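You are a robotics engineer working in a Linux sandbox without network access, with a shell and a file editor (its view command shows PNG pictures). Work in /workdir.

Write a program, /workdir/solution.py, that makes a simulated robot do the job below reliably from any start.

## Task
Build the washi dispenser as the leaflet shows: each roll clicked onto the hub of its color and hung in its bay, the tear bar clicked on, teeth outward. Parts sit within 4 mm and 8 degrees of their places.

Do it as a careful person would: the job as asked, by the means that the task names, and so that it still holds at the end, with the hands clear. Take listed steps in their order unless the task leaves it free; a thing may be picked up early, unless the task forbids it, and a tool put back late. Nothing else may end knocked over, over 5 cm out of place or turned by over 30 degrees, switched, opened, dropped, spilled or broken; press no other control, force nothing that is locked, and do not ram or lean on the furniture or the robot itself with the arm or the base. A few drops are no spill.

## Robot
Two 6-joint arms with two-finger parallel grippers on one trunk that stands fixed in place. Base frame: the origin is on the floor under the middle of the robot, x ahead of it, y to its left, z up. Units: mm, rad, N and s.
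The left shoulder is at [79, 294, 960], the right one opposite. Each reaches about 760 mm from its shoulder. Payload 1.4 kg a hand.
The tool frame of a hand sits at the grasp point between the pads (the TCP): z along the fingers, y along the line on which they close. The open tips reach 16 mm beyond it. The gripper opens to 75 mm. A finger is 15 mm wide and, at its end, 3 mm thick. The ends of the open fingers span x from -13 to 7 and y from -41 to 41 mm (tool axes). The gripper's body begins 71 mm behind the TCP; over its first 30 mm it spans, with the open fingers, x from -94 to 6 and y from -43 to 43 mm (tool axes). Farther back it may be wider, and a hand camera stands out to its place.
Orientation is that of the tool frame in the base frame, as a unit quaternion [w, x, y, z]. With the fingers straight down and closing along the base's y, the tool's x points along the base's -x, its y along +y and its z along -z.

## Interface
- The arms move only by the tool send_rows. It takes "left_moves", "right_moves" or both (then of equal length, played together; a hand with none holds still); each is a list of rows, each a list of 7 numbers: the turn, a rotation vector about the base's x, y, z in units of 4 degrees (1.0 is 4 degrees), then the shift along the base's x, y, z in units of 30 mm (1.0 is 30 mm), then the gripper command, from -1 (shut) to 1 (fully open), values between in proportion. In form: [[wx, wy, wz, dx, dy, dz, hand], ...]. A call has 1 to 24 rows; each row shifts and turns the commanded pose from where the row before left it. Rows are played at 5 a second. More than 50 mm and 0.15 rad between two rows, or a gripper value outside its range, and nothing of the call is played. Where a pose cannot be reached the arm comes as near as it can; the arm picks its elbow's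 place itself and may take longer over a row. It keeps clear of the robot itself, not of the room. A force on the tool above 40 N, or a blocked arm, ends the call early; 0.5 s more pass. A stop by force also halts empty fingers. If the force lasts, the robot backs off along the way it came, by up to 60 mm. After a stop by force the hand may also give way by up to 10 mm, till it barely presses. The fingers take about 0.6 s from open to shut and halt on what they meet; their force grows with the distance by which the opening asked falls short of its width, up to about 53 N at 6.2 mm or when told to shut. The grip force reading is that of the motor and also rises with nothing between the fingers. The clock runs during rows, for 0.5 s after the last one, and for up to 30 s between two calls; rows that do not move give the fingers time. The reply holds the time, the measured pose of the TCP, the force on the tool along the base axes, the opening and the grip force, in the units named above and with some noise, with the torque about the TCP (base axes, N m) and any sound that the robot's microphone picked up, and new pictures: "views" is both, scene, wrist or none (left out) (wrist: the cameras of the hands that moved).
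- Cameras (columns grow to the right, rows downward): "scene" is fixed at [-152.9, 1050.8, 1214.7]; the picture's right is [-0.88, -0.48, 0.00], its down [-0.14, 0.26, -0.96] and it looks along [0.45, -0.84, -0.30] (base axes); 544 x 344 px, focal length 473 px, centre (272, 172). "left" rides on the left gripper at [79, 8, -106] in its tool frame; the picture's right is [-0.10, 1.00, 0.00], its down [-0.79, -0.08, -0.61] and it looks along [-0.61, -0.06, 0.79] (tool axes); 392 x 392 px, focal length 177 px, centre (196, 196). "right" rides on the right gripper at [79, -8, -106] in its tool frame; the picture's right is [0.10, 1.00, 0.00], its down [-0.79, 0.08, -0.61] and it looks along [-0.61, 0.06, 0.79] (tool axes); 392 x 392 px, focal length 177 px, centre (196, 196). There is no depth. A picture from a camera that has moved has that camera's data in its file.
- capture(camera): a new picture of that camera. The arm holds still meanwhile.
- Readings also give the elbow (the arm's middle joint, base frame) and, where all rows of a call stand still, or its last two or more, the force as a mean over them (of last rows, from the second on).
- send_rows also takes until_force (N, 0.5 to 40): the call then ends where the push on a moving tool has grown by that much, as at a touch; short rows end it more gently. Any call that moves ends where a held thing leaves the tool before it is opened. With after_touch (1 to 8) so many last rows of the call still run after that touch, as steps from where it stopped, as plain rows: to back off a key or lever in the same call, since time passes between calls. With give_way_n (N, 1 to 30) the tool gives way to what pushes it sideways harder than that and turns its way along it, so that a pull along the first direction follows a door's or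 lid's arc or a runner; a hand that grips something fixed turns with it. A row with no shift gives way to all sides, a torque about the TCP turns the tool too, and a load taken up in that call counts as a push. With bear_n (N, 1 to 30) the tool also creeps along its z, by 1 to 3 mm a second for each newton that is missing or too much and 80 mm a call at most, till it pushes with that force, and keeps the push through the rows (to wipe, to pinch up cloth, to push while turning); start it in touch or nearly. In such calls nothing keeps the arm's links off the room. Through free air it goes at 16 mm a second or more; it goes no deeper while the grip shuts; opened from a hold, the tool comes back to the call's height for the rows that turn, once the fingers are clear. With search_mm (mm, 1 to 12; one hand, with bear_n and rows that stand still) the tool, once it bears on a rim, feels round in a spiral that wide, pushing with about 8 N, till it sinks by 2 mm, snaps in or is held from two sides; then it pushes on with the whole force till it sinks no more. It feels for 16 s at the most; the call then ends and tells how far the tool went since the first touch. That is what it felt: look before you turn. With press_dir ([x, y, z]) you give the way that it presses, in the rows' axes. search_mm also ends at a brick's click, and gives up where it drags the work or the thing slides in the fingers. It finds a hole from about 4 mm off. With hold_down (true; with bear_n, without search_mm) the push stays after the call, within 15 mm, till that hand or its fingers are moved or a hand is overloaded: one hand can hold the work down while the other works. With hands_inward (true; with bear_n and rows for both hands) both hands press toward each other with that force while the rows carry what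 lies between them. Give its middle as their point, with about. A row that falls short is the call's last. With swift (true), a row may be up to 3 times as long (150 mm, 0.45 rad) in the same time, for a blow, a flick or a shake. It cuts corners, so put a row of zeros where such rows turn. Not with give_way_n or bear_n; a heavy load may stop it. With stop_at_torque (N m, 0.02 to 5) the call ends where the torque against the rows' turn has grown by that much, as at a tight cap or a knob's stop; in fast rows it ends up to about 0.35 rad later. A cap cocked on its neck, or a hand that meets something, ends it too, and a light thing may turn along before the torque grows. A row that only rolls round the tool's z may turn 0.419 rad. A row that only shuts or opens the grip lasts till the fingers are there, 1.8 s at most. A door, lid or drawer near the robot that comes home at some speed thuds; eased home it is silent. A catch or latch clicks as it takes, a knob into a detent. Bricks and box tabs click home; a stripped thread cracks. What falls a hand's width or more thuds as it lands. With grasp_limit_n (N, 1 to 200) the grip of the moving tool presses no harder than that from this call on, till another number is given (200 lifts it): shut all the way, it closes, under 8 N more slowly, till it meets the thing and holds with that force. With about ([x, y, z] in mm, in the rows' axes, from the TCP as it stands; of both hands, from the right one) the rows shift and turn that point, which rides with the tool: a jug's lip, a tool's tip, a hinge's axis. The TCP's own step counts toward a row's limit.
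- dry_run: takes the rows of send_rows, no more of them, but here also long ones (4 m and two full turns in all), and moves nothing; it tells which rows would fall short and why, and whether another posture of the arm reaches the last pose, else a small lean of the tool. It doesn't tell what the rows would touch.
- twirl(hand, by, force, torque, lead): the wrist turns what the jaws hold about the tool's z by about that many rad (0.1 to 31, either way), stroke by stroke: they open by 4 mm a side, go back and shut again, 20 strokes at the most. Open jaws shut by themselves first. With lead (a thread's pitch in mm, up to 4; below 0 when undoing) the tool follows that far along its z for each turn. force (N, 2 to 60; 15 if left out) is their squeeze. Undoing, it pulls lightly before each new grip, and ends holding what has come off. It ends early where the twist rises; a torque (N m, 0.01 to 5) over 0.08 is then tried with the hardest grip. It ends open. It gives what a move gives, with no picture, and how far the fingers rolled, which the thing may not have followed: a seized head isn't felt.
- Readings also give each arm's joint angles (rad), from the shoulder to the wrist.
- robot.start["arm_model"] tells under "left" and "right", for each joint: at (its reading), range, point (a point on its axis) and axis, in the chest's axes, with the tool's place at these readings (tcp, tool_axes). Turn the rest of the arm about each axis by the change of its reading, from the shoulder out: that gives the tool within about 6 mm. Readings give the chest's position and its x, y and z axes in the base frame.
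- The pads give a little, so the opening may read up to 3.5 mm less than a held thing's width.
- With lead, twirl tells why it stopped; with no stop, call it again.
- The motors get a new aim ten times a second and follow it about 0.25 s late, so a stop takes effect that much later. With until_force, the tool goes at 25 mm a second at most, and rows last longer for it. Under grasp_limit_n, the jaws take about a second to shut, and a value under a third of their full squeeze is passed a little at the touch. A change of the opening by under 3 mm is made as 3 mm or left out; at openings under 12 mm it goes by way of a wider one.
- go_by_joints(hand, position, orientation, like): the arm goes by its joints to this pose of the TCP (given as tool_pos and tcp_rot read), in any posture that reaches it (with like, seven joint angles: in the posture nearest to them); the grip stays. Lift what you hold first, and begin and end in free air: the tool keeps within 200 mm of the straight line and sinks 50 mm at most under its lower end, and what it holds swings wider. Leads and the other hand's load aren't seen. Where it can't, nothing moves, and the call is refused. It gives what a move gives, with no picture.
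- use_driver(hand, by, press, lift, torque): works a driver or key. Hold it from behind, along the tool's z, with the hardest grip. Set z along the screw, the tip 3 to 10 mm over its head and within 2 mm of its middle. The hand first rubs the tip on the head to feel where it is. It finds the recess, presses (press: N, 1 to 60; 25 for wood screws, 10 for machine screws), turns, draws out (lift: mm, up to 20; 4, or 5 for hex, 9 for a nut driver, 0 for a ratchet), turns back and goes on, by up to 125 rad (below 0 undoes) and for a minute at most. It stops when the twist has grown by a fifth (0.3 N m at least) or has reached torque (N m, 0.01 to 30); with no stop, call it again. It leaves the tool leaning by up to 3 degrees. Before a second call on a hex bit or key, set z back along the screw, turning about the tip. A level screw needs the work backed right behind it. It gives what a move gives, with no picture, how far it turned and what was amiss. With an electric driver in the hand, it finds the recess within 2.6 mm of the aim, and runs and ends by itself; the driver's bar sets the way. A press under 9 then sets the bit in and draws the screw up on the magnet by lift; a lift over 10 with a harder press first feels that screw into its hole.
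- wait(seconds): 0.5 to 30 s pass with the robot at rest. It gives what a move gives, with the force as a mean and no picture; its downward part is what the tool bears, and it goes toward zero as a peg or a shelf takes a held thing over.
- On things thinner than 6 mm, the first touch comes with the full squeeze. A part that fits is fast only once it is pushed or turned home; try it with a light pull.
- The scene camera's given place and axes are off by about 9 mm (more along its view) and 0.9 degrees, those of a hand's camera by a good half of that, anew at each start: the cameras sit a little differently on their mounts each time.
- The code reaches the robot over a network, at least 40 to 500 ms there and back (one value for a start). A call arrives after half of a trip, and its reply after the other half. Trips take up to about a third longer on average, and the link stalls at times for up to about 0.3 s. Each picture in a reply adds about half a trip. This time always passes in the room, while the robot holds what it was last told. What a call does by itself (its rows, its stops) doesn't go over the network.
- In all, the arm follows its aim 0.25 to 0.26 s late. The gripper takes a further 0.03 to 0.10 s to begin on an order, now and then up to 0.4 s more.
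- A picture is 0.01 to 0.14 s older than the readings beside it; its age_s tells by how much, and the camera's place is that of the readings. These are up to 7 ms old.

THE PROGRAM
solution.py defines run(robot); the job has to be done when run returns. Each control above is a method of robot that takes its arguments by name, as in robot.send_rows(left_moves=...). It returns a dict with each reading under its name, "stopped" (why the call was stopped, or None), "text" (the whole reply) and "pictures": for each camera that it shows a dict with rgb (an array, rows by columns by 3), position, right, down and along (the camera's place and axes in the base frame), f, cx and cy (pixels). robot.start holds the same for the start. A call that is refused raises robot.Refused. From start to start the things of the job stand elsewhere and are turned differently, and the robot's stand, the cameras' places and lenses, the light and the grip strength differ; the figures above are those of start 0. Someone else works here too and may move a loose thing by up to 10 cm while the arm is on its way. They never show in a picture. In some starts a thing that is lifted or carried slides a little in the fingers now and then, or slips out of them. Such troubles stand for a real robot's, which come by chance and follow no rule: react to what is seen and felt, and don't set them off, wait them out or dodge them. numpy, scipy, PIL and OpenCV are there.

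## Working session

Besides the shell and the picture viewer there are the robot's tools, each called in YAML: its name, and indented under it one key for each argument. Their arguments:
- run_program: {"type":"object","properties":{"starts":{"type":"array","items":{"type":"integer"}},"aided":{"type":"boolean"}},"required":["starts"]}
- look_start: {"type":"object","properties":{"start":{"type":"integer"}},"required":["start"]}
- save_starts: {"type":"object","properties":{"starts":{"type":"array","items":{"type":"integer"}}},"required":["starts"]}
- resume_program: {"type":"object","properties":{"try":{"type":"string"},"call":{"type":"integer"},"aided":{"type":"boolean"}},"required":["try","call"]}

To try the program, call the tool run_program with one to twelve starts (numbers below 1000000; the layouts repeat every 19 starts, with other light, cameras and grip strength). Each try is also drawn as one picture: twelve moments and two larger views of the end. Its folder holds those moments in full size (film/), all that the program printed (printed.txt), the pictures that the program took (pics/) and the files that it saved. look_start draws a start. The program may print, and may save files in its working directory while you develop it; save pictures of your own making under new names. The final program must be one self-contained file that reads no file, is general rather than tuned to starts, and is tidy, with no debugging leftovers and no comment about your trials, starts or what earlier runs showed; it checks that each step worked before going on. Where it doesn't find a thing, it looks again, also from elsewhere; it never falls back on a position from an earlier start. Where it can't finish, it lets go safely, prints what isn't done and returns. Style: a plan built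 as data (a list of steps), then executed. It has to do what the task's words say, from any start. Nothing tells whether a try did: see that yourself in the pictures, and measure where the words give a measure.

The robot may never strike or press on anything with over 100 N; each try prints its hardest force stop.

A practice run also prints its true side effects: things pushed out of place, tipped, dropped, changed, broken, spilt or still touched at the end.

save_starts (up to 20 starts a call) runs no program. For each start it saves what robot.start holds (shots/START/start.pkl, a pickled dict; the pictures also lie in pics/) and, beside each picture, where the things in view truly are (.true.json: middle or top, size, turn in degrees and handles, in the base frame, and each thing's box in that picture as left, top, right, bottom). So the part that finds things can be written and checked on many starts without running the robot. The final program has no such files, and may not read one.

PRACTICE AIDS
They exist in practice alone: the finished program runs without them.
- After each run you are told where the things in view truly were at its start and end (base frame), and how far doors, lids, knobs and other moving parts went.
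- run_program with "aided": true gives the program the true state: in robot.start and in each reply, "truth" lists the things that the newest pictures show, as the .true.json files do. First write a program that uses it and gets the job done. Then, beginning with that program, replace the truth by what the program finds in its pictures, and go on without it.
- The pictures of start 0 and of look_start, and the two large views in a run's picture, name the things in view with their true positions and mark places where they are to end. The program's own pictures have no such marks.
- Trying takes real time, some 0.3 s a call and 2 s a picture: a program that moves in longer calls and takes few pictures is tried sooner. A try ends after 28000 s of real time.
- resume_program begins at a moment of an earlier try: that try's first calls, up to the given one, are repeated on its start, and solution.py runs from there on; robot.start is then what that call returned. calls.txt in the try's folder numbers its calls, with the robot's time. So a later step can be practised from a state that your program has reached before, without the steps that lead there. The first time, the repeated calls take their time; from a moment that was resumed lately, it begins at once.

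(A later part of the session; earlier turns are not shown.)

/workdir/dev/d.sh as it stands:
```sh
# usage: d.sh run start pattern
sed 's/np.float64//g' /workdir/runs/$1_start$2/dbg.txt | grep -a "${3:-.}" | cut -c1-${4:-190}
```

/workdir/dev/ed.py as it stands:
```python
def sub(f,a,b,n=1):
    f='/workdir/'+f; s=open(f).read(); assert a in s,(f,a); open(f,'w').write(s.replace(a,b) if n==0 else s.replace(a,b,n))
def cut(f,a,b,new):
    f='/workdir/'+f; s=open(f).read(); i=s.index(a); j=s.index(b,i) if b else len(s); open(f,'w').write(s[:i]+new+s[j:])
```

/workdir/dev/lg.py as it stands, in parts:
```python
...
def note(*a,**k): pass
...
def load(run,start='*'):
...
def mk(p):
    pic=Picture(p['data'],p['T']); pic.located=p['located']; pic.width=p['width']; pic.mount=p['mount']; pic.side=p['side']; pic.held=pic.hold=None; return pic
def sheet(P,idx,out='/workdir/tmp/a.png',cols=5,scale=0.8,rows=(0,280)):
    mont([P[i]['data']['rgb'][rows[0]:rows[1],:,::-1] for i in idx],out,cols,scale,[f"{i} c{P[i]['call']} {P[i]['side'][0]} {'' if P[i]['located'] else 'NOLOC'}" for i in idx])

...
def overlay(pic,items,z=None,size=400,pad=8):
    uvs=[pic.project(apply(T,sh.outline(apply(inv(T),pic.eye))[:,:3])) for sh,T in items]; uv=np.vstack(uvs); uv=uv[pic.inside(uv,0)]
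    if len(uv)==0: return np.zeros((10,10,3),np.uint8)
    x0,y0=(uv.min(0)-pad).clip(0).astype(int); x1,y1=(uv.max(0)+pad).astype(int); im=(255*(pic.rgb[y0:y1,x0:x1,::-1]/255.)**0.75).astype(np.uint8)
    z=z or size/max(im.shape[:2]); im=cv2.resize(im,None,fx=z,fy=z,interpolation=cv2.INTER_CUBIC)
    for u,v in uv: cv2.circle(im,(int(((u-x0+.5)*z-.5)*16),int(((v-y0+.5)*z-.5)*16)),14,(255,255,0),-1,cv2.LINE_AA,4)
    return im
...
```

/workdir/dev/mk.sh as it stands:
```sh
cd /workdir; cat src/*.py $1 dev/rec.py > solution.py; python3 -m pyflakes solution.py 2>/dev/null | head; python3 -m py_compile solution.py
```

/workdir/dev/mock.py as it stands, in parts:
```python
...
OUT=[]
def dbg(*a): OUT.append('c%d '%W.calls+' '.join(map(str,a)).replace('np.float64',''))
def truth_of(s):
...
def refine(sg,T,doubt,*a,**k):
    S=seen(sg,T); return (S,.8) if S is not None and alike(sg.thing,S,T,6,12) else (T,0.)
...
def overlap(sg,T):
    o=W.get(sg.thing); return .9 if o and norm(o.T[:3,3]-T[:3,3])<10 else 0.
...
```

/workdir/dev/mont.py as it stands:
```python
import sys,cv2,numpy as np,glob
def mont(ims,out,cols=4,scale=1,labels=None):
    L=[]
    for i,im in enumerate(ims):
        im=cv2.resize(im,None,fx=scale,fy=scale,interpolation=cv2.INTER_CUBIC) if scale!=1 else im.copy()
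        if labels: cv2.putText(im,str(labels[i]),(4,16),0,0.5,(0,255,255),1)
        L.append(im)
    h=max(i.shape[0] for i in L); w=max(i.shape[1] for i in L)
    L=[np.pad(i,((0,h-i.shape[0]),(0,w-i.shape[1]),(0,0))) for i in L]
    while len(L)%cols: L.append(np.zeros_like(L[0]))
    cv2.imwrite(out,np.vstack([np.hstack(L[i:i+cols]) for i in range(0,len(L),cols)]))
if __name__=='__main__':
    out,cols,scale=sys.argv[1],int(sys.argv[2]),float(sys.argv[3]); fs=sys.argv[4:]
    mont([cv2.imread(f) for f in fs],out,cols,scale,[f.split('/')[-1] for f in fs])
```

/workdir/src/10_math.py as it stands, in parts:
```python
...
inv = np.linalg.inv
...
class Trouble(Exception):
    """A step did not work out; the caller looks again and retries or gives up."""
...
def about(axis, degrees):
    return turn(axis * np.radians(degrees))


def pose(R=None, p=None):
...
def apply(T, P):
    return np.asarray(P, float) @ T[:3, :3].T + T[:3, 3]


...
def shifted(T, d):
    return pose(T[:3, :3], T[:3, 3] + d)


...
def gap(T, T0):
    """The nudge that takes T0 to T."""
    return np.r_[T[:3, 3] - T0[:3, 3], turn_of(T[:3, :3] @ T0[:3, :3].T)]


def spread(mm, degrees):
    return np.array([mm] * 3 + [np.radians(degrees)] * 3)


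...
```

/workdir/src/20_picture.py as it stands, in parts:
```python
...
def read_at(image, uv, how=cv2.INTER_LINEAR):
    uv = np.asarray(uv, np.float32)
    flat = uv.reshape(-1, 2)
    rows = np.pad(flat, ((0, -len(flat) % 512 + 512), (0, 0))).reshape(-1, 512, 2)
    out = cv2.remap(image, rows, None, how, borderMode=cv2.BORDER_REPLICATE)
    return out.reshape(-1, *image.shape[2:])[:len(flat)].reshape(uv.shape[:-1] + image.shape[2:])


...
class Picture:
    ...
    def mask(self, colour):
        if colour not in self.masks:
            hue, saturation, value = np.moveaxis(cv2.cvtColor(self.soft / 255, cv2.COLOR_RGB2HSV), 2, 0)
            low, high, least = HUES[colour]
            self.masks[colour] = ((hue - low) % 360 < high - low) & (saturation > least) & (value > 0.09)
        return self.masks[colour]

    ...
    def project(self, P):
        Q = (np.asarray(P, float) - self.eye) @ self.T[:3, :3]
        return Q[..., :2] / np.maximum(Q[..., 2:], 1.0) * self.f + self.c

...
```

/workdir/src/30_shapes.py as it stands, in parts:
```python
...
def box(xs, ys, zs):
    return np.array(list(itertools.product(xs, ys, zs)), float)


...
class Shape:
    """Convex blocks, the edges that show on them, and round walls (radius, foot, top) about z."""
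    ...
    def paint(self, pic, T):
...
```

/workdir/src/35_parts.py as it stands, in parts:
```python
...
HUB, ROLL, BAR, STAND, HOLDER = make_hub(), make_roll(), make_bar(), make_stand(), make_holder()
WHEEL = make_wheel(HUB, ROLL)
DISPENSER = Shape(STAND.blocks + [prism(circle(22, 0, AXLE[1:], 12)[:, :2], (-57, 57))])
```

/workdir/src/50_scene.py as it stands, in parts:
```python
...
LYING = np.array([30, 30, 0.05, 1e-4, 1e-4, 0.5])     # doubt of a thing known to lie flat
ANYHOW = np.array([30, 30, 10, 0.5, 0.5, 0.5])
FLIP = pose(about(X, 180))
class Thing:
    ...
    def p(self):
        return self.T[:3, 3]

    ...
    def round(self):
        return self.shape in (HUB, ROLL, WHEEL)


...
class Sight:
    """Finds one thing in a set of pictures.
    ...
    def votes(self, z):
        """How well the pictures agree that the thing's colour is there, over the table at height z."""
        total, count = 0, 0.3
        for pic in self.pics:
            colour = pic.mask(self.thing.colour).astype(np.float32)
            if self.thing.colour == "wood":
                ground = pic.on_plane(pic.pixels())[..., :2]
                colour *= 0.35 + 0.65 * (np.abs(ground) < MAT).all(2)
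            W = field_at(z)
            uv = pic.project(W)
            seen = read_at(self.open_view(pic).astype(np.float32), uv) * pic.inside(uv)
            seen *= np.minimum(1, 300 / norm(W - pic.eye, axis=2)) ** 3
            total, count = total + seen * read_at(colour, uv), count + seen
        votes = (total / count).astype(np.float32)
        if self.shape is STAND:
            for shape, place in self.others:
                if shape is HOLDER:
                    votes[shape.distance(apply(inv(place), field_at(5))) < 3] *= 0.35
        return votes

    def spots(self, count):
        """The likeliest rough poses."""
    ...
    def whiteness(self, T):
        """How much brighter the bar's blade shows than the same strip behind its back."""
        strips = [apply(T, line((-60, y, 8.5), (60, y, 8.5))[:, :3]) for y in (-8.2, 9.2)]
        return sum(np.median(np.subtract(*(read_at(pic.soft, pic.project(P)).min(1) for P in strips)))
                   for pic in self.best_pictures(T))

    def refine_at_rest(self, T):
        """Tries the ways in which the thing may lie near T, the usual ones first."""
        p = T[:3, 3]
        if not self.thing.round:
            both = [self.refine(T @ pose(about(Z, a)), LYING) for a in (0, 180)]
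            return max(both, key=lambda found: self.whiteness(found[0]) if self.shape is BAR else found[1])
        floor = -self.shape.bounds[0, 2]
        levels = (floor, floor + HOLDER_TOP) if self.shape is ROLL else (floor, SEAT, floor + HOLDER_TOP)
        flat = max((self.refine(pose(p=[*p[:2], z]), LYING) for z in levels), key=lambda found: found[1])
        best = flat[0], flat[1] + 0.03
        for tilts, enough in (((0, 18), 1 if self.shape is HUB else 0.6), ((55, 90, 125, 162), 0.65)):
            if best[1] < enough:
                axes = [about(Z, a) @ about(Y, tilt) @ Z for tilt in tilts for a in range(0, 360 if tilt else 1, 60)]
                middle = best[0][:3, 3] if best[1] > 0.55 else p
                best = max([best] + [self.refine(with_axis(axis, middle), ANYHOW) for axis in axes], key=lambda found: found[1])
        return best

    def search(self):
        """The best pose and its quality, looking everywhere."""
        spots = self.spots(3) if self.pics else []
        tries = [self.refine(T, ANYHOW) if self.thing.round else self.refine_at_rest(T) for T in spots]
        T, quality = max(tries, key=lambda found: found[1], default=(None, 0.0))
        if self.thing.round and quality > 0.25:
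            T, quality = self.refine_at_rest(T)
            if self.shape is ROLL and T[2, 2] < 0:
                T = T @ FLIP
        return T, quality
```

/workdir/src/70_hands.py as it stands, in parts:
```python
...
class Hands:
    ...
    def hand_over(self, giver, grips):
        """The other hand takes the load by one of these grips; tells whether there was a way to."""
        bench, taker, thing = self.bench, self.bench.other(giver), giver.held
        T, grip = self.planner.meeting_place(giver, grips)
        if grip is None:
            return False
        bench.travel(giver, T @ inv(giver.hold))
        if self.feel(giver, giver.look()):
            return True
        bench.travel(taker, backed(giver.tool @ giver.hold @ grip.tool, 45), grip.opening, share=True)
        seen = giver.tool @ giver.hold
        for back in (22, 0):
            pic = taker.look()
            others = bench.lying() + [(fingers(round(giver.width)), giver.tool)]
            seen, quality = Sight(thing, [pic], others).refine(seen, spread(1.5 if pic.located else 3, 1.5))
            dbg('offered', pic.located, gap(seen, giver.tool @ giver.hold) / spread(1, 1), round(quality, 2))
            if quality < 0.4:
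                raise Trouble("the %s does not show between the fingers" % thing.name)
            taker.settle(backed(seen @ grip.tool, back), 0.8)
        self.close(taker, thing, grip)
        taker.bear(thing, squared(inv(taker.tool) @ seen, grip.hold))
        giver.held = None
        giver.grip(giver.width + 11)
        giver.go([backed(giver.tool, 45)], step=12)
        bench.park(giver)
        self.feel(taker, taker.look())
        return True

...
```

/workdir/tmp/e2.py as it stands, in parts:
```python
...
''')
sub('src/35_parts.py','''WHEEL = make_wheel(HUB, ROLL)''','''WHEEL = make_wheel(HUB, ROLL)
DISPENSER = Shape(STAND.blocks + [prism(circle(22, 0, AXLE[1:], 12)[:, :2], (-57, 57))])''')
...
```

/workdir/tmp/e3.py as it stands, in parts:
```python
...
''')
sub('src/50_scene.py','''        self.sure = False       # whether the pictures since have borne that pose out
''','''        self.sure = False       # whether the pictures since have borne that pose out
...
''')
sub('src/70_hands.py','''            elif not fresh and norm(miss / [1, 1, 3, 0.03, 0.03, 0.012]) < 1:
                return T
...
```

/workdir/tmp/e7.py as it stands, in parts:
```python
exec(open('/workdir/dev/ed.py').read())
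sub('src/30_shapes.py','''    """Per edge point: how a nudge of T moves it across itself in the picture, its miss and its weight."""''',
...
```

```bash
cd /workdir; sh dev/d.sh 015 1 . 170 | awk '/c662 STEP/,/c680 /' | grep -v travel; sh dev/d.sh 015 1 . 170 | tail -12; cat > tmp/t.py <<'E'
exec(open('/workdir/dev/lg.py').read())
log,P=load(15,1)
idx=[i for i,p in enumerate(P) if 662<=p['call']<=680]
ims=[]
for i in idx[:6]:
    pic=mk(P[i]); T=dict(P[i]['things'])['tear bar']
    ims.append(overlay(pic,[(BAR,T)],size=500,pad=25))
mont(ims,'/workdir/tmp/a.png',3,1,[P[i]['call'] for i in idx])
E
python3 tmp/t.py
```

```text
c662 STEP click the tear bar on 1067.8
c662 stand room 0.8428375224228251 []
c667 search tear bar [150.92 -10.03   0.  ] [ 0.08 -1.    0.  ] 0.51
c667 ready tear bar [('left', [1.6, 2.2, 1.4, 0.9, 1.5, 2.8, 1.6, 1.6]), ('right', [1.8, 1.6, 2.2, 0.9, 1.5, 2.8, 2.0, 2.2])]
c667 choose tear bar -11.92 ('right', 10.0, 17.2, 74.7, array([-0.49,  0.49, -0.72]), array([-19.09,  -7.51,  16.98]))
c669 confirm tear bar [151.41 -10.13   0.  ] moved [ 0.49 -0.11 -0.   -0.    0.    0.43] 0.45
c669 TROUBLE the tear bar is not where it was
c672 STEP click the tear bar on 1124.8
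c672 stand room 0.8428375224228251 []
c676 search tear bar [150.77  -8.25   0.01] [ 0.08 -1.    0.  ] 0.5
c676 ready tear bar [('left', [1.6, 2.2, 1.4, 0.9, 1.5, 2.8, 1.6, 1.6]), ('right', [1.8, 1.6, 2.2, 0.9, 1.5, 2.8, 2.0, 2.2])]
c676 choose tear bar -11.5 ('right', 10.0, 17.2, 74.7, array([-0.49,  0.49, -0.72]), array([-19.09,  -7.51,  16.98]))
c678 confirm tear bar [151.1   -8.82   0.  ] moved [ 0.33 -0.56 -0.   -0.    0.    0.63] 0.47
c678 TROUBLE the tear bar is not where it was
c681 STEP click the tear bar on 1141.6
c681 stand room 0.8428375224228251 []
c685 search tear bar [150.8   -9.05   0.  ] [ 0.08 -1.   -0.  ] 0.51
c685 ready tear bar [('left', [1.6, 2.2, 1.4, 0.9, 1.5, 2.8, 1.6, 1.6]), ('right', [1.8, 1.6, 2.2, 0.9, 1.5, 2.8, 2.0, 2.2])]
c685 choose tear bar -11.19 ('right', 10.0, 17.2, 74.7, array([-0.49,  0.49, -0.72]), array([-19.09,  -7.51,  16.98]))
c687 confirm tear bar [151.31  -9.84   0.  ] moved [ 0.51 -0.79 -0.   -0.    0.    0.47] 0.43
c687 TROUBLE the tear bar is not where it was
c690 STEP click the tear bar on 1158.2
c690 stand room 0.8428375224228251 []
c694 search tear bar [150.8  -8.8   0. ] [ 0.08 -1.   -0.  ] 0.52
c694 ready tear bar [('left', [1.6, 2.2, 1.4, 0.9, 1.5, 2.8, 1.6, 1.6]), ('right', [1.8, 1.6, 2.2, 0.9, 1.5, 2.8, 2.0, 2.2])]
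c694 choose tear bar -10.2 ('right', 10.0, 17.2, 74.7, array([-0.49,  0.49, -0.72]), array([-19.09,  -7.51,  16.98]))
c696 confirm tear bar [151.25  -8.94   0.  ] moved [ 0.45 -0.14 -0.   -0.    0.    0.34] 0.48
c696 TROUBLE the tear bar is not where it was
c699 STEP click the tear bar on 1174.8
c699 stand room 0.8428375224228251 []
c703 search tear bar [150.8   -8.92   0.01] [ 0.08 -1.    0.  ] 0.51
c703 ready tear bar [('left', [1.6, 2.2, 1.4, 0.9, 1.5, 2.8, 1.6, 1.6]), ('right', [1.8, 1.6, 2.2, 0.9, 1.5, 2.8, 2.0, 2.2])]
c703 choose tear bar -10.0 ('right', 10.0, 17.2, 74.7, array([-0.49,  0.49, -0.72]), array([-19.09,  -7.51,  16.98]))
c705 confirm tear bar [151.16  -8.64   0.01] moved [ 0.37  0.28 -0.   -0.    0.    0.28] 0.48
c705 TROUBLE the tear bar is not where it was
c708 STEP click the tear bar on 1191.6
c708 stand room 0.8428375224228251 []
c712 search tear bar [151.04 -11.71   0.  ] [ 0.08 -1.    0.  ] 0.51
c712 ready tear bar [('left', [1.6, 2.2, 1.4, 0.9, 1.5, 2.8, 1.6, 1.6]), ('right', [1.8, 1.6, 2.2, 0.9, 1.5, 2.8, 2.0, 2.2])]
c712 choose tear bar -11.39 ('right', 10.0, 17.2, 74.7, array([-0.49,  0.49, -0.72]), array([-19.09,  -7.51,  16.98]))
c714 confirm tear bar [151.58 -12.5    0.  ] moved [ 0.54 -0.79 -0.    0.    0.    0.48] 0.45
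c714 TROUBLE the tear bar is not where it was
c717 STEP click the tear bar on 1208.3
c717 stand room 0.8428375224228251 []
c721 search tear bar [150.52  -4.42   0.  ] [ 0.08 -1.    0.  ] 0.54
c721 ready tear bar [('left', [1.6, 2.2, 1.4, 0.9, 1.5, 2.8, 1.6, 1.6]), ('right', [1.8, 1.6, 2.2, 0.9, 1.5, 2.8, 2.0, 2.2])]
c721 choose tear bar -50 None
c721 TROUBLE no hand can get at the tear bar
c712 travel right [124.   -14.33  45.76] level 46 14 0
c714 confirm tear bar [151.58 -12.5    0.  ] moved [ 0.54 -0.79 -0.    0.    0.    0.48] 0.45
c714 TROUBLE the tear bar is not where it was
c717 STEP click the tear bar on 1208.3
c717 stand room 0.8428375224228251 []
c717 travel right [123.52 -36.07  85.58] level 71 10 0
c719 travel right [114.35  -9.48  85.58] level 85 16 0
c721 search tear bar [150.52  -4.42   0.  ] [ 0.08 -1.    0.  ] 0.54
c721 ready tear bar [('left', [1.6, 2.2, 1.4, 0.9, 1.5, 2.8, 1.6, 1.6]), ('right', [1.8, 1.6, 2.2, 0.9, 1.5, 2.8, 2.0, 2.2])]
c721 choose tear bar -50 None
c721 TROUBLE no hand can get at the tear bar
c724 travel right [-223.44 -355.56  204.63] level 111 28 0
```

View /workdir/tmp/a.png

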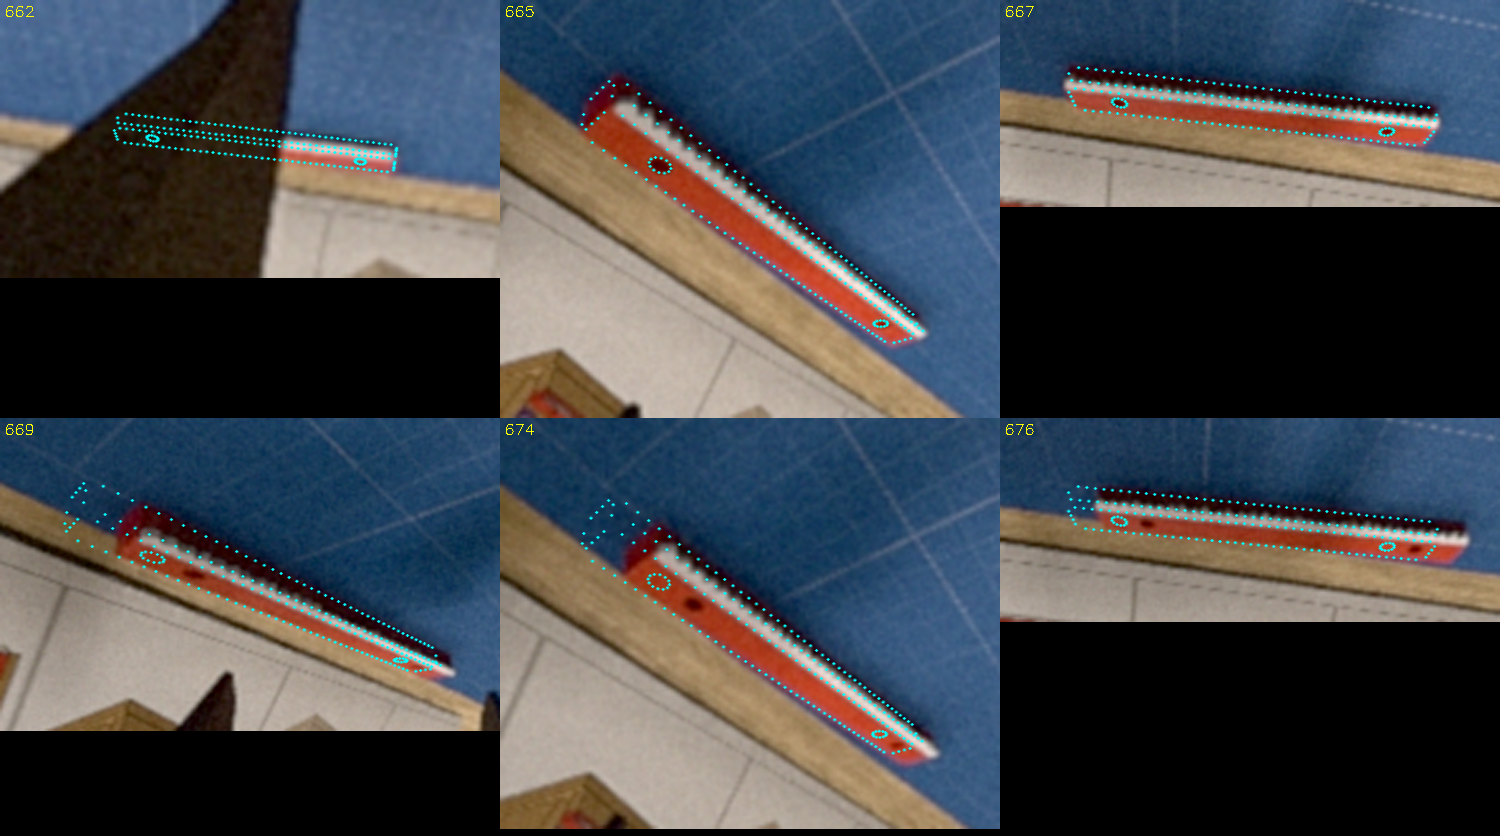

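```bash
cd /workdir; grep -ah "search tear\|confirm tear\|feel tear" runs/01[235]_start*/dbg.txt | awk '{print $2, ($2=="feel")? $(NF-1): $NF}' | sed 's/np.float64//' | sort | awk '{a[$1]=a[$1]" "$2} END{for(k in a)print k,a[k]}'; cat > tmp/t.py <<'E'
exec(open('/workdir/dev/lg.py').read())
log,P=load(15,1)
idx=[i for i,p in enumerate(P) if p['call'] in (665,667,669)]
T=dict(P[idx[0]]['things'])['tear bar']; th=Thing('bar','red',BAR); ims=[]
for i in idx:
    pic=mk(P[i]); sg=Sight(th,[pic],[]); print(sg.refine(T,LYING)[1],sg.overlap(T))
    uv=pic.project(apply(T,BAR.corners)); x0,y0=(uv.min(0)-12).astype(int).clip(0); x1,y1=(uv.max(0)+12).astype(int)
    im=pic.rgb[...,::-1].copy(); m=pic.mask('red'); im2=im.copy(); im2[m]=(0,255,0)
    ims+= [cv2.resize(a[y0:y1,x0:x1],None,fx=3,fy=3,interpolation=0) for a in (im,im2)]
    hsv=cv2.cvtColor(pic.soft/255,cv2.COLOR_RGB2HSV)
    print(read_at(hsv,pic.project(apply(T,[[x,2,8.3] for x in (-60,-30,0,30,60)]))).round(2).tolist(),read_at(hsv,pic.project(apply(T,[[x,-5.8,2] for x in (-30,30)]))).round(2).tolist())
mont(ims,'/workdir/tmp/a.png',2)
E
python3 tmp/t.py
```

```text
feel  0.68 0.69 0.72 0.75 0.75 0.76 0.76 0.77 0.77 0.77 0.77 0.77 0.78 0.79 0.79 0.79 0.79 0.79 0.8 0.8 0.8 0.81 0.81 0.82 0.82 0.83
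confirm  0.15 0.16 0.32 0.34 0.37 0.37 0.43 0.43 0.45 0.45 0.47 0.48 0.48 0.54 0.54 0.65 0.68 0.71 0.71 0.72 0.74 0.75 0.77 0.77 0.78 0.78 0.78 0.79 0.79 0.79 0.79 0.8 0.8 0.8 0.8 0.81 0.81 0.81 0.82 0.82 0.82 0.82 0.82 0.82 0.82 0.82 0.82 0.82 0.82 0.82 0.82
search  0.0 0.0 0.33 0.33 0.39 0.39 0.43 0.5 0.51 0.51 0.51 0.51 0.52 0.52 0.54 0.54 0.59 0.59 0.59 0.6 0.67 0.67 0.67 0.71 0.72 0.76 0.76 0.77 0.78 0.79 0.79 0.8 0.8 0.82
0.6304517526575718 0.5719392314566577
[[6.809999942779541, 0.8199999928474426, 0.7300000190734863], [8.0600004196167, 0.8500000238418579, 0.7699999809265137], [8.579999923706055, 0.8999999761581421, 0.6800000071525574], [9.529999732971191, 0.8999999761581421, 0.6000000238418579], [11.75, 0.949999988079071, 0.5299999713897705]] [[185.6699981689453, 0.14000000059604645, 0.3100000023841858], [124.41999816894531, 0.3799999952316284, 0.1599999964237213]]
0.5967459335637056 0.5098882201203784
[[8.270000457763672, 0.8500000238418579, 0.75], [9.119999885559082, 0.8700000047683716, 0.5699999928474426], [10.220000267028809, 0.8999999761581421, 0.5400000214576721], [9.390000343322754, 0.8399999737739563, 0.5299999713897705], [7.449999809265137, 0.7900000214576721, 0.5899999737739563]] [[355.2300109863281, 0.8299999833106995, 0.10000000149011612], [192.6199951171875, 0.8899999856948853, 0.09000000357627869]]
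0.5423848878744909 0.46169114728066696
[[7.449999809265137, 0.7300000190734863, 0.6800000071525574], [9.729999542236328, 0.7599999904632568, 0.6700000166893005], [10.479999542236328, 0.8100000023841858, 0.5899999737739563], [10.34000015258789, 0.800000011920929, 0.550000011920929], [11.5, 0.9100000262260437, 0.47999998927116394]] [[344.6099853515625, 0.8899999856948853, 0.10000000149011612], [354.2099914550781, 0.8899999856948853, 0.07999999821186066]]
```

View /workdir/tmp/a.png

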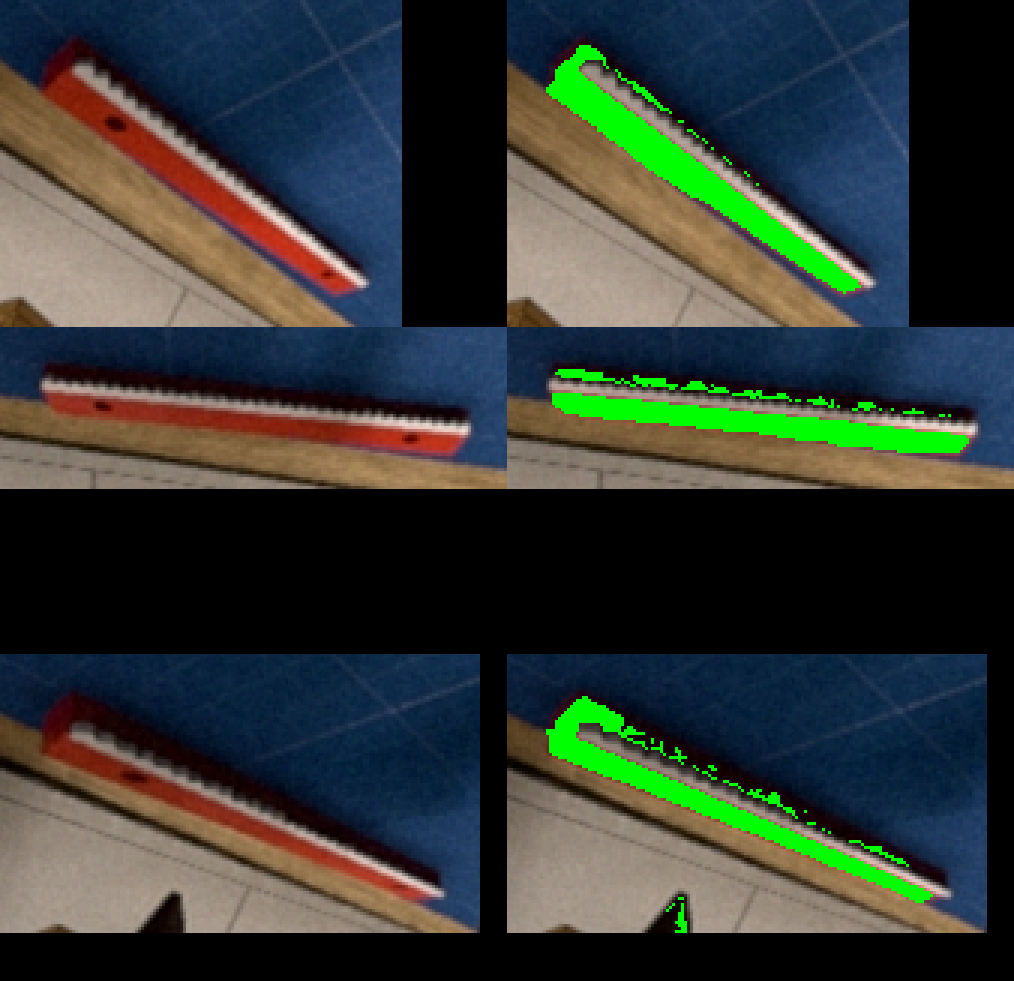

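```bash
cd /workdir; cat > tmp/e.py <<'E'
exec(open('/workdir/dev/ed.py').read())
sub('src/35_parts.py','DISPENSER = ','BLADE = Shape([box((-68, 68), (-11, -3.5), (0, 8.3))])      # the white and shaded front of the bar\nDISPENSER = ')
sub('src/50_scene.py','''            for shape, place in self.others:
                if shape is not HOLDER and norm''','''            if self.shape is BAR:
                near &= ~BLADE.paint(pic, T)
            for shape, place in self.others:
                if shape is not HOLDER and norm''')
sub('src/50_scene.py','''            return max(both, key=lambda found: self.whiteness(found[0]) if self.shape is BAR else found[1])
''','''            if self.shape is BAR:
                T = max(both, key=lambda found: self.whiteness(found[0]))[0]
                both = [self.refine(shifted(T, T[:3, 0] * along), LYING) for along in range(-15, 16, 5)]
            return max(both, key=lambda found: found[1])
''')
E
python3 tmp/e.py; cat > tmp/t.py <<'E'
exec(open('/workdir/dev/lg.py').read())
log,P=load(15,1)
idx=[i for i,p in enumerate(P) if p['call'] in (665,667,669)]
T=dict(P[idx[0]]['things'])['tear bar']; th=Thing('bar','red',BAR); print(T[:3,3])
for i in idx:
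    pic=mk(P[i]); sg=Sight(th,[pic],[]); print(sg.refine(T,LYING)[1],sg.overlap(T),sg.refine(T@pose(about(Z,180)),LYING)[1],sg.refine(shifted(T,T[:3,0]*12),LYING)[1])
F,q=Sight(th,[mk(P[i]) for i in idx[:2]],[]).search(); print(F[:3,3],q)
log,P=load(15,10)
idx=[i for i,p in enumerate(P) if 214<=p['call']<=300]; print([P[i]['call'] for i in idx])
sheet(P,idx[:10],scale=0.75)
E
python3 tmp/t.py;  sh dev/d.sh 015 10 . 170 | awk '/c217 STEP/,/c262 /' | grep -v "travel\|lower"
```

```text
[149.91   0.47   0.  ]
0.7974331419999016 0.9126117179741807 0.32375578172058084 0.637456320437886
0.7895946151983956 0.9272517321016166 0.31170111829003877 0.6645037761087338
0.7275113949255795 0.8797169811320755 0.27430177858696453 0.5777390731761326
[150.11   0.37   0.01] 0.7905176160690501
[219, 225, 236, 238, 240, 242, 244, 246, 250, 252, 254, 256, 258, 262, 264, 266, 268, 270, 274, 276, 278, 280, 282, 286, 288, 290, 292, 294, 296, 298]
c217 STEP hang the pink roll in its bay 372.3
c217 choose tear bar -5.68 ('right', 5.7, 17.2, 47.7, array([ 0.48, -0.13, -0.87]), array([-6.15,  0.05, 18.16]))
c217 stand room 0.31090892567301526 []
c217 ready pink roll on its hub [('left', []), ('right', [3.2, 4.7])]
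c217 goal pink roll on its hub -1.74 [-46.5  10.   48. ] tool z [ 0.16  0.48 -0.86]
c219 feel pink roll on its hub [-5.82  0.4  34.4 ] [-0.23 -0.01  0.   -0.1  -0.01  0.19] 0.69 17.8
c219 confirm stand [ 22.68 -48.17  -0.  ] moved [ 0.26  0.23 -0.    0.    0.    0.22] 0.88
c219 above True [ 0.61 -3.93  6.95 -0.02  0.38 -0.65]
c225 feel pink roll on its hub [-5.52  0.4  34.38] [ 0.3   0.   -0.02  0.05  0.01 -0.09] 0.7 17.8
c225 confirm stand [ 22.64 -48.26  -0.  ] moved [-0.04 -0.08 -0.    0.   -0.   -0.01] 0.87
c225 above True [ 0.56 -0.49 -0.72 -0.02 -0.15  0.31]
c238 confirm stand [ 22.67 -48.03  -0.  ] moved [ 0.03  0.23 -0.   -0.   -0.    0.04] 0.87
c238 confirm pink roll on its hub [ 64.47 -77.01  40.95] moved [ 2.41 -2.33  0.95 -1.08 -5.03 -7.46] 0.4
c242 search pink roll on its hub [ 60.92 -88.1   55.67] [0.84 0.02 0.55] 0.45
c246 search pink roll on its hub [ 74.5  -53.16   8.31] [-0.92 -0.06 -0.39] 0.48
```

View /workdir/tmp/a.png

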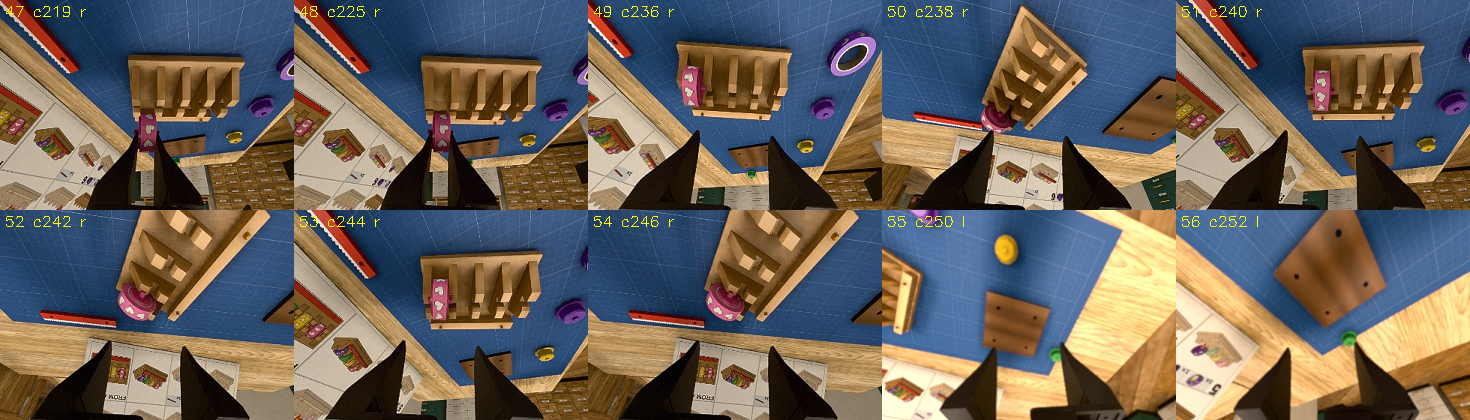

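```bash
cd /workdir; cat > tmp/t.py <<'E'
exec(open('/workdir/dev/lg.py').read())
import time
log,P=load(15,10)
for calls in ((236,238),(240,242),(244,246)):
    idx=[i for i,p in enumerate(P) if p['call'] in calls]
    S=dict(P[idx[0]]['things'])['stand']; th=Thing('w','pink',WHEEL); pics=[mk(P[i]) for i in idx]
    sg=Sight(th,pics,[(STAND,S)])
    sp=sg.spots(3); print('spots',[apply(inv(S),T[:3,3]).round() for T in sp])
    R=[sg.refine(S@pose(about(Y,90),[-46.5,y,z]),ANYHOW) for y in (-5,3,10,17,25) for z in (40,48,55)]
    T,q=max(R,key=lambda f:f[1]); L=inv(S)@T; print(L[:3,3],L[:3,2],q, np.round([r[1] for r in R],2))
    t=time.time(); T2,q=sg.search(); L=inv(S)@T2; print('search',L[:3,3],L[:3,2],q,time.time()-t)
mont([overlay(p,[(WHEEL,T)],size=350,pad=20) for p in pics],'/workdir/tmp/a.png',2)
E
python3 tmp/t.py
```

```text
spots [array([-50.,  25.,  60.]), array([-64.,   3.,  40.]), array([-89.,   9.,  22.])]
[-46.24  22.94  55.48] [ 1.   -0.07 -0.01] 0.6675828570409482 [0.18 0.22 0.18 0.31 0.27 0.29 0.41 0.37 0.38 0.44 0.52 0.5  0.39 0.44 0.67]
search [-50.82  23.22  58.53] [-0.83  0.55  0.02] 0.4342626450926319 1.2016446590423584
spots [array([-46.,  23.,  60.]), array([-70.,  10.,  22.]), array([-53.,  -8.,  22.])]
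[-46.24  23.28  55.68] [ 1.   -0.07 -0.01] 0.7358517900618258 [0.28 0.26 0.22 0.38 0.32 0.3  0.46 0.42 0.36 0.52 0.55 0.47 0.44 0.58 0.74]
search [-53.37 -16.1    9.81] [-0.73 -0.42  0.54] 0.4160569309291839 1.218137264251709
spots [array([-46.,  23.,  60.]), array([-72.,   7.,  15.]), array([-50.,  -7.,  22.])]
[-46.15  23.29  55.76] [ 1.   -0.07 -0.01] 0.7403366154254082 [0.28 0.25 0.22 0.4  0.33 0.31 0.48 0.43 0.4  0.54 0.51 0.47 0.45 0.52 0.74]
search [-49.84  -9.08  17.98] [-0.67  0.54 -0.51] 0.41721821134286063 1.0318396091461182
```

View /workdir/tmp/a.png

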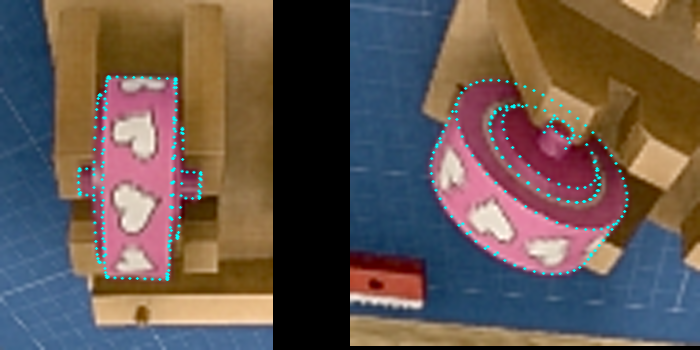

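```bash
cd /workdir; cat > tmp/e.py <<'E'
exec(open('/workdir/dev/ed.py').read())
cut('src/50_scene.py','''        spots = self.spots(3) if self.pics else []''','','''        spots, best = self.spots(3) if self.pics else [], (None, 0.0)
        if self.thing.round:
            tries = sorted(((*self.refine(spot, ANYHOW), spot) for spot in spots), key=lambda found: -found[1])
            spots = [T if quality > 0.55 else spot for T, quality, spot in tries if quality > 0.2]
        for spot in spots:
            if best[1] < 0.62 or not self.thing.round:
                best = max(best, self.refine_at_rest(spot), key=lambda found: found[1])
        T, quality = best
        return T @ FLIP if quality and self.shape is ROLL and T[2, 2] < 0 else T, quality
''')
sub('src/50_scene.py','''for a in range(0, 360 if tilt else 1, 60)]''','''for a in range(0, 360, {0: 360, 90: 30}.get(tilt, 60))]''')
E
python3 tmp/e.py; python3 tmp/t.py | grep search; sh dev/d.sh 015 18 . 200 | awk '/c632 STEP/,/c650 /' | grep -v "travel\|lower"; cat > tmp/t2.py <<'E'
exec(open('/workdir/dev/lg.py').read())
log,P=load(15,18)
idx=[i for i,p in enumerate(P) if 630<=p['call']<=647]; print([P[i]['call'] for i in idx])
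sheet(P,idx[:10],scale=0.9,cols=4)
E
python3 tmp/t2.py
```

```text
search [-51.    25.83  59.69] [-0.98  0.22  0.01] 0.44278628462565517 2.527068614959717
search [-46.24  23.26  55.68] [ 1.   -0.07 -0.01] 0.7339409857218292 2.538907527923584
search [-46.13  23.29  55.75] [ 1.   -0.07 -0.01] 0.7418136753702734 2.4871280193328857
c632 STEP hang the purple roll in its bay 1136.7
c632 choose tear bar -0.08 ('right', 0.1, 17.2, 34.2, array([ 0.17,  0.  , -0.98]), array([-2.89, -1.6 , 18.1 ]))
c632 stand room 0.2646487000911831 []
c632 ready purple roll on its hub [('left', [2.0, 1.5, 3.1]), ('right', [3.2])]
c632 rest purple roll on its hub -50 False
c632 pass 5 289 -4.15 [-111.16  106.19   56.75] axis [0.38 0.39 0.83] giver [-0.4  -0.48 -0.78] taker [-0.06  0.91 -0.4 ]
c636 feel purple roll on its hub [-3.52 -0.1  12.28] [-0.15 -0.09  0.1   0.08 -0.27 -0.01] 0.8 41.8
c640 offered True [ 1.11  0.89  0.46 -0.35  0.34  0.  ] 0.5
c646 offered False [ 0.72  1.52  0.48 -0.44  0.45 -0.01] 0.37
c646 TROUBLE the purple roll on its hub does not show between the fingers
c650 STEP hang the purple roll in its bay 1178.4
[632, 636, 640, 646]
```

View /workdir/tmp/a.png

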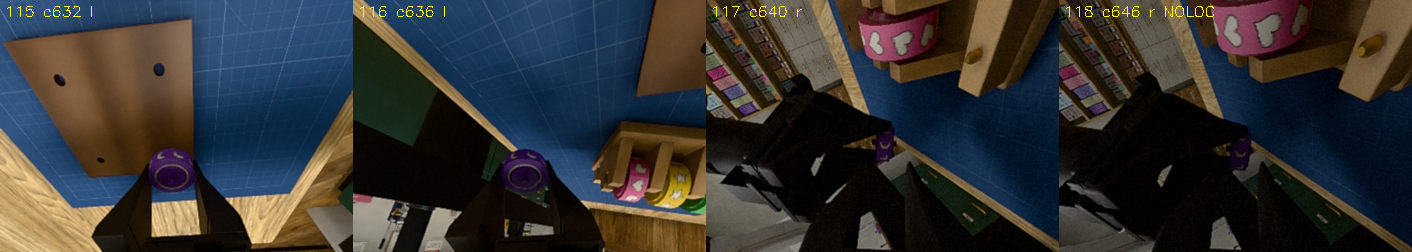

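```bash
cd /workdir; cat > tmp/e.py <<'E'
exec(open('/workdir/dev/ed.py').read())
sub('src/70_hands.py','''            seen, quality = Sight(thing, [pic], others).refine(seen, spread(1.5 if pic.located else 3, 1.5))
            dbg('offered', pic.located, gap(seen, giver.tool @ giver.hold) / spread(1, 1), round(quality, 2))
            if quality < 0.4:
                raise Trouble("the %s does not show between the fingers" % thing.name)
''','''            found, quality = Sight(thing, [pic], others).refine(seen, spread(1.5 if pic.located else 3, 1.5))
            dbg('offered', pic.located, gap(found, giver.tool @ giver.hold) / spread(1, 1), round(quality, 2))
            note('offered', T=found, shape=thing.name)
            seen = found if quality > 0.33 else seen
''')
E
python3 tmp/e.py; sh dev/mk.sh dev/none.py; timeout 550 python3 dev/mock.py "range(4)" 2>&1 | cut -c1-200
```

```text
0 0 OK 552 28s st2
1 1 OK 556 26s st1
2 2 OK 533 24s st1
3 3 OK 465 24s st0
```

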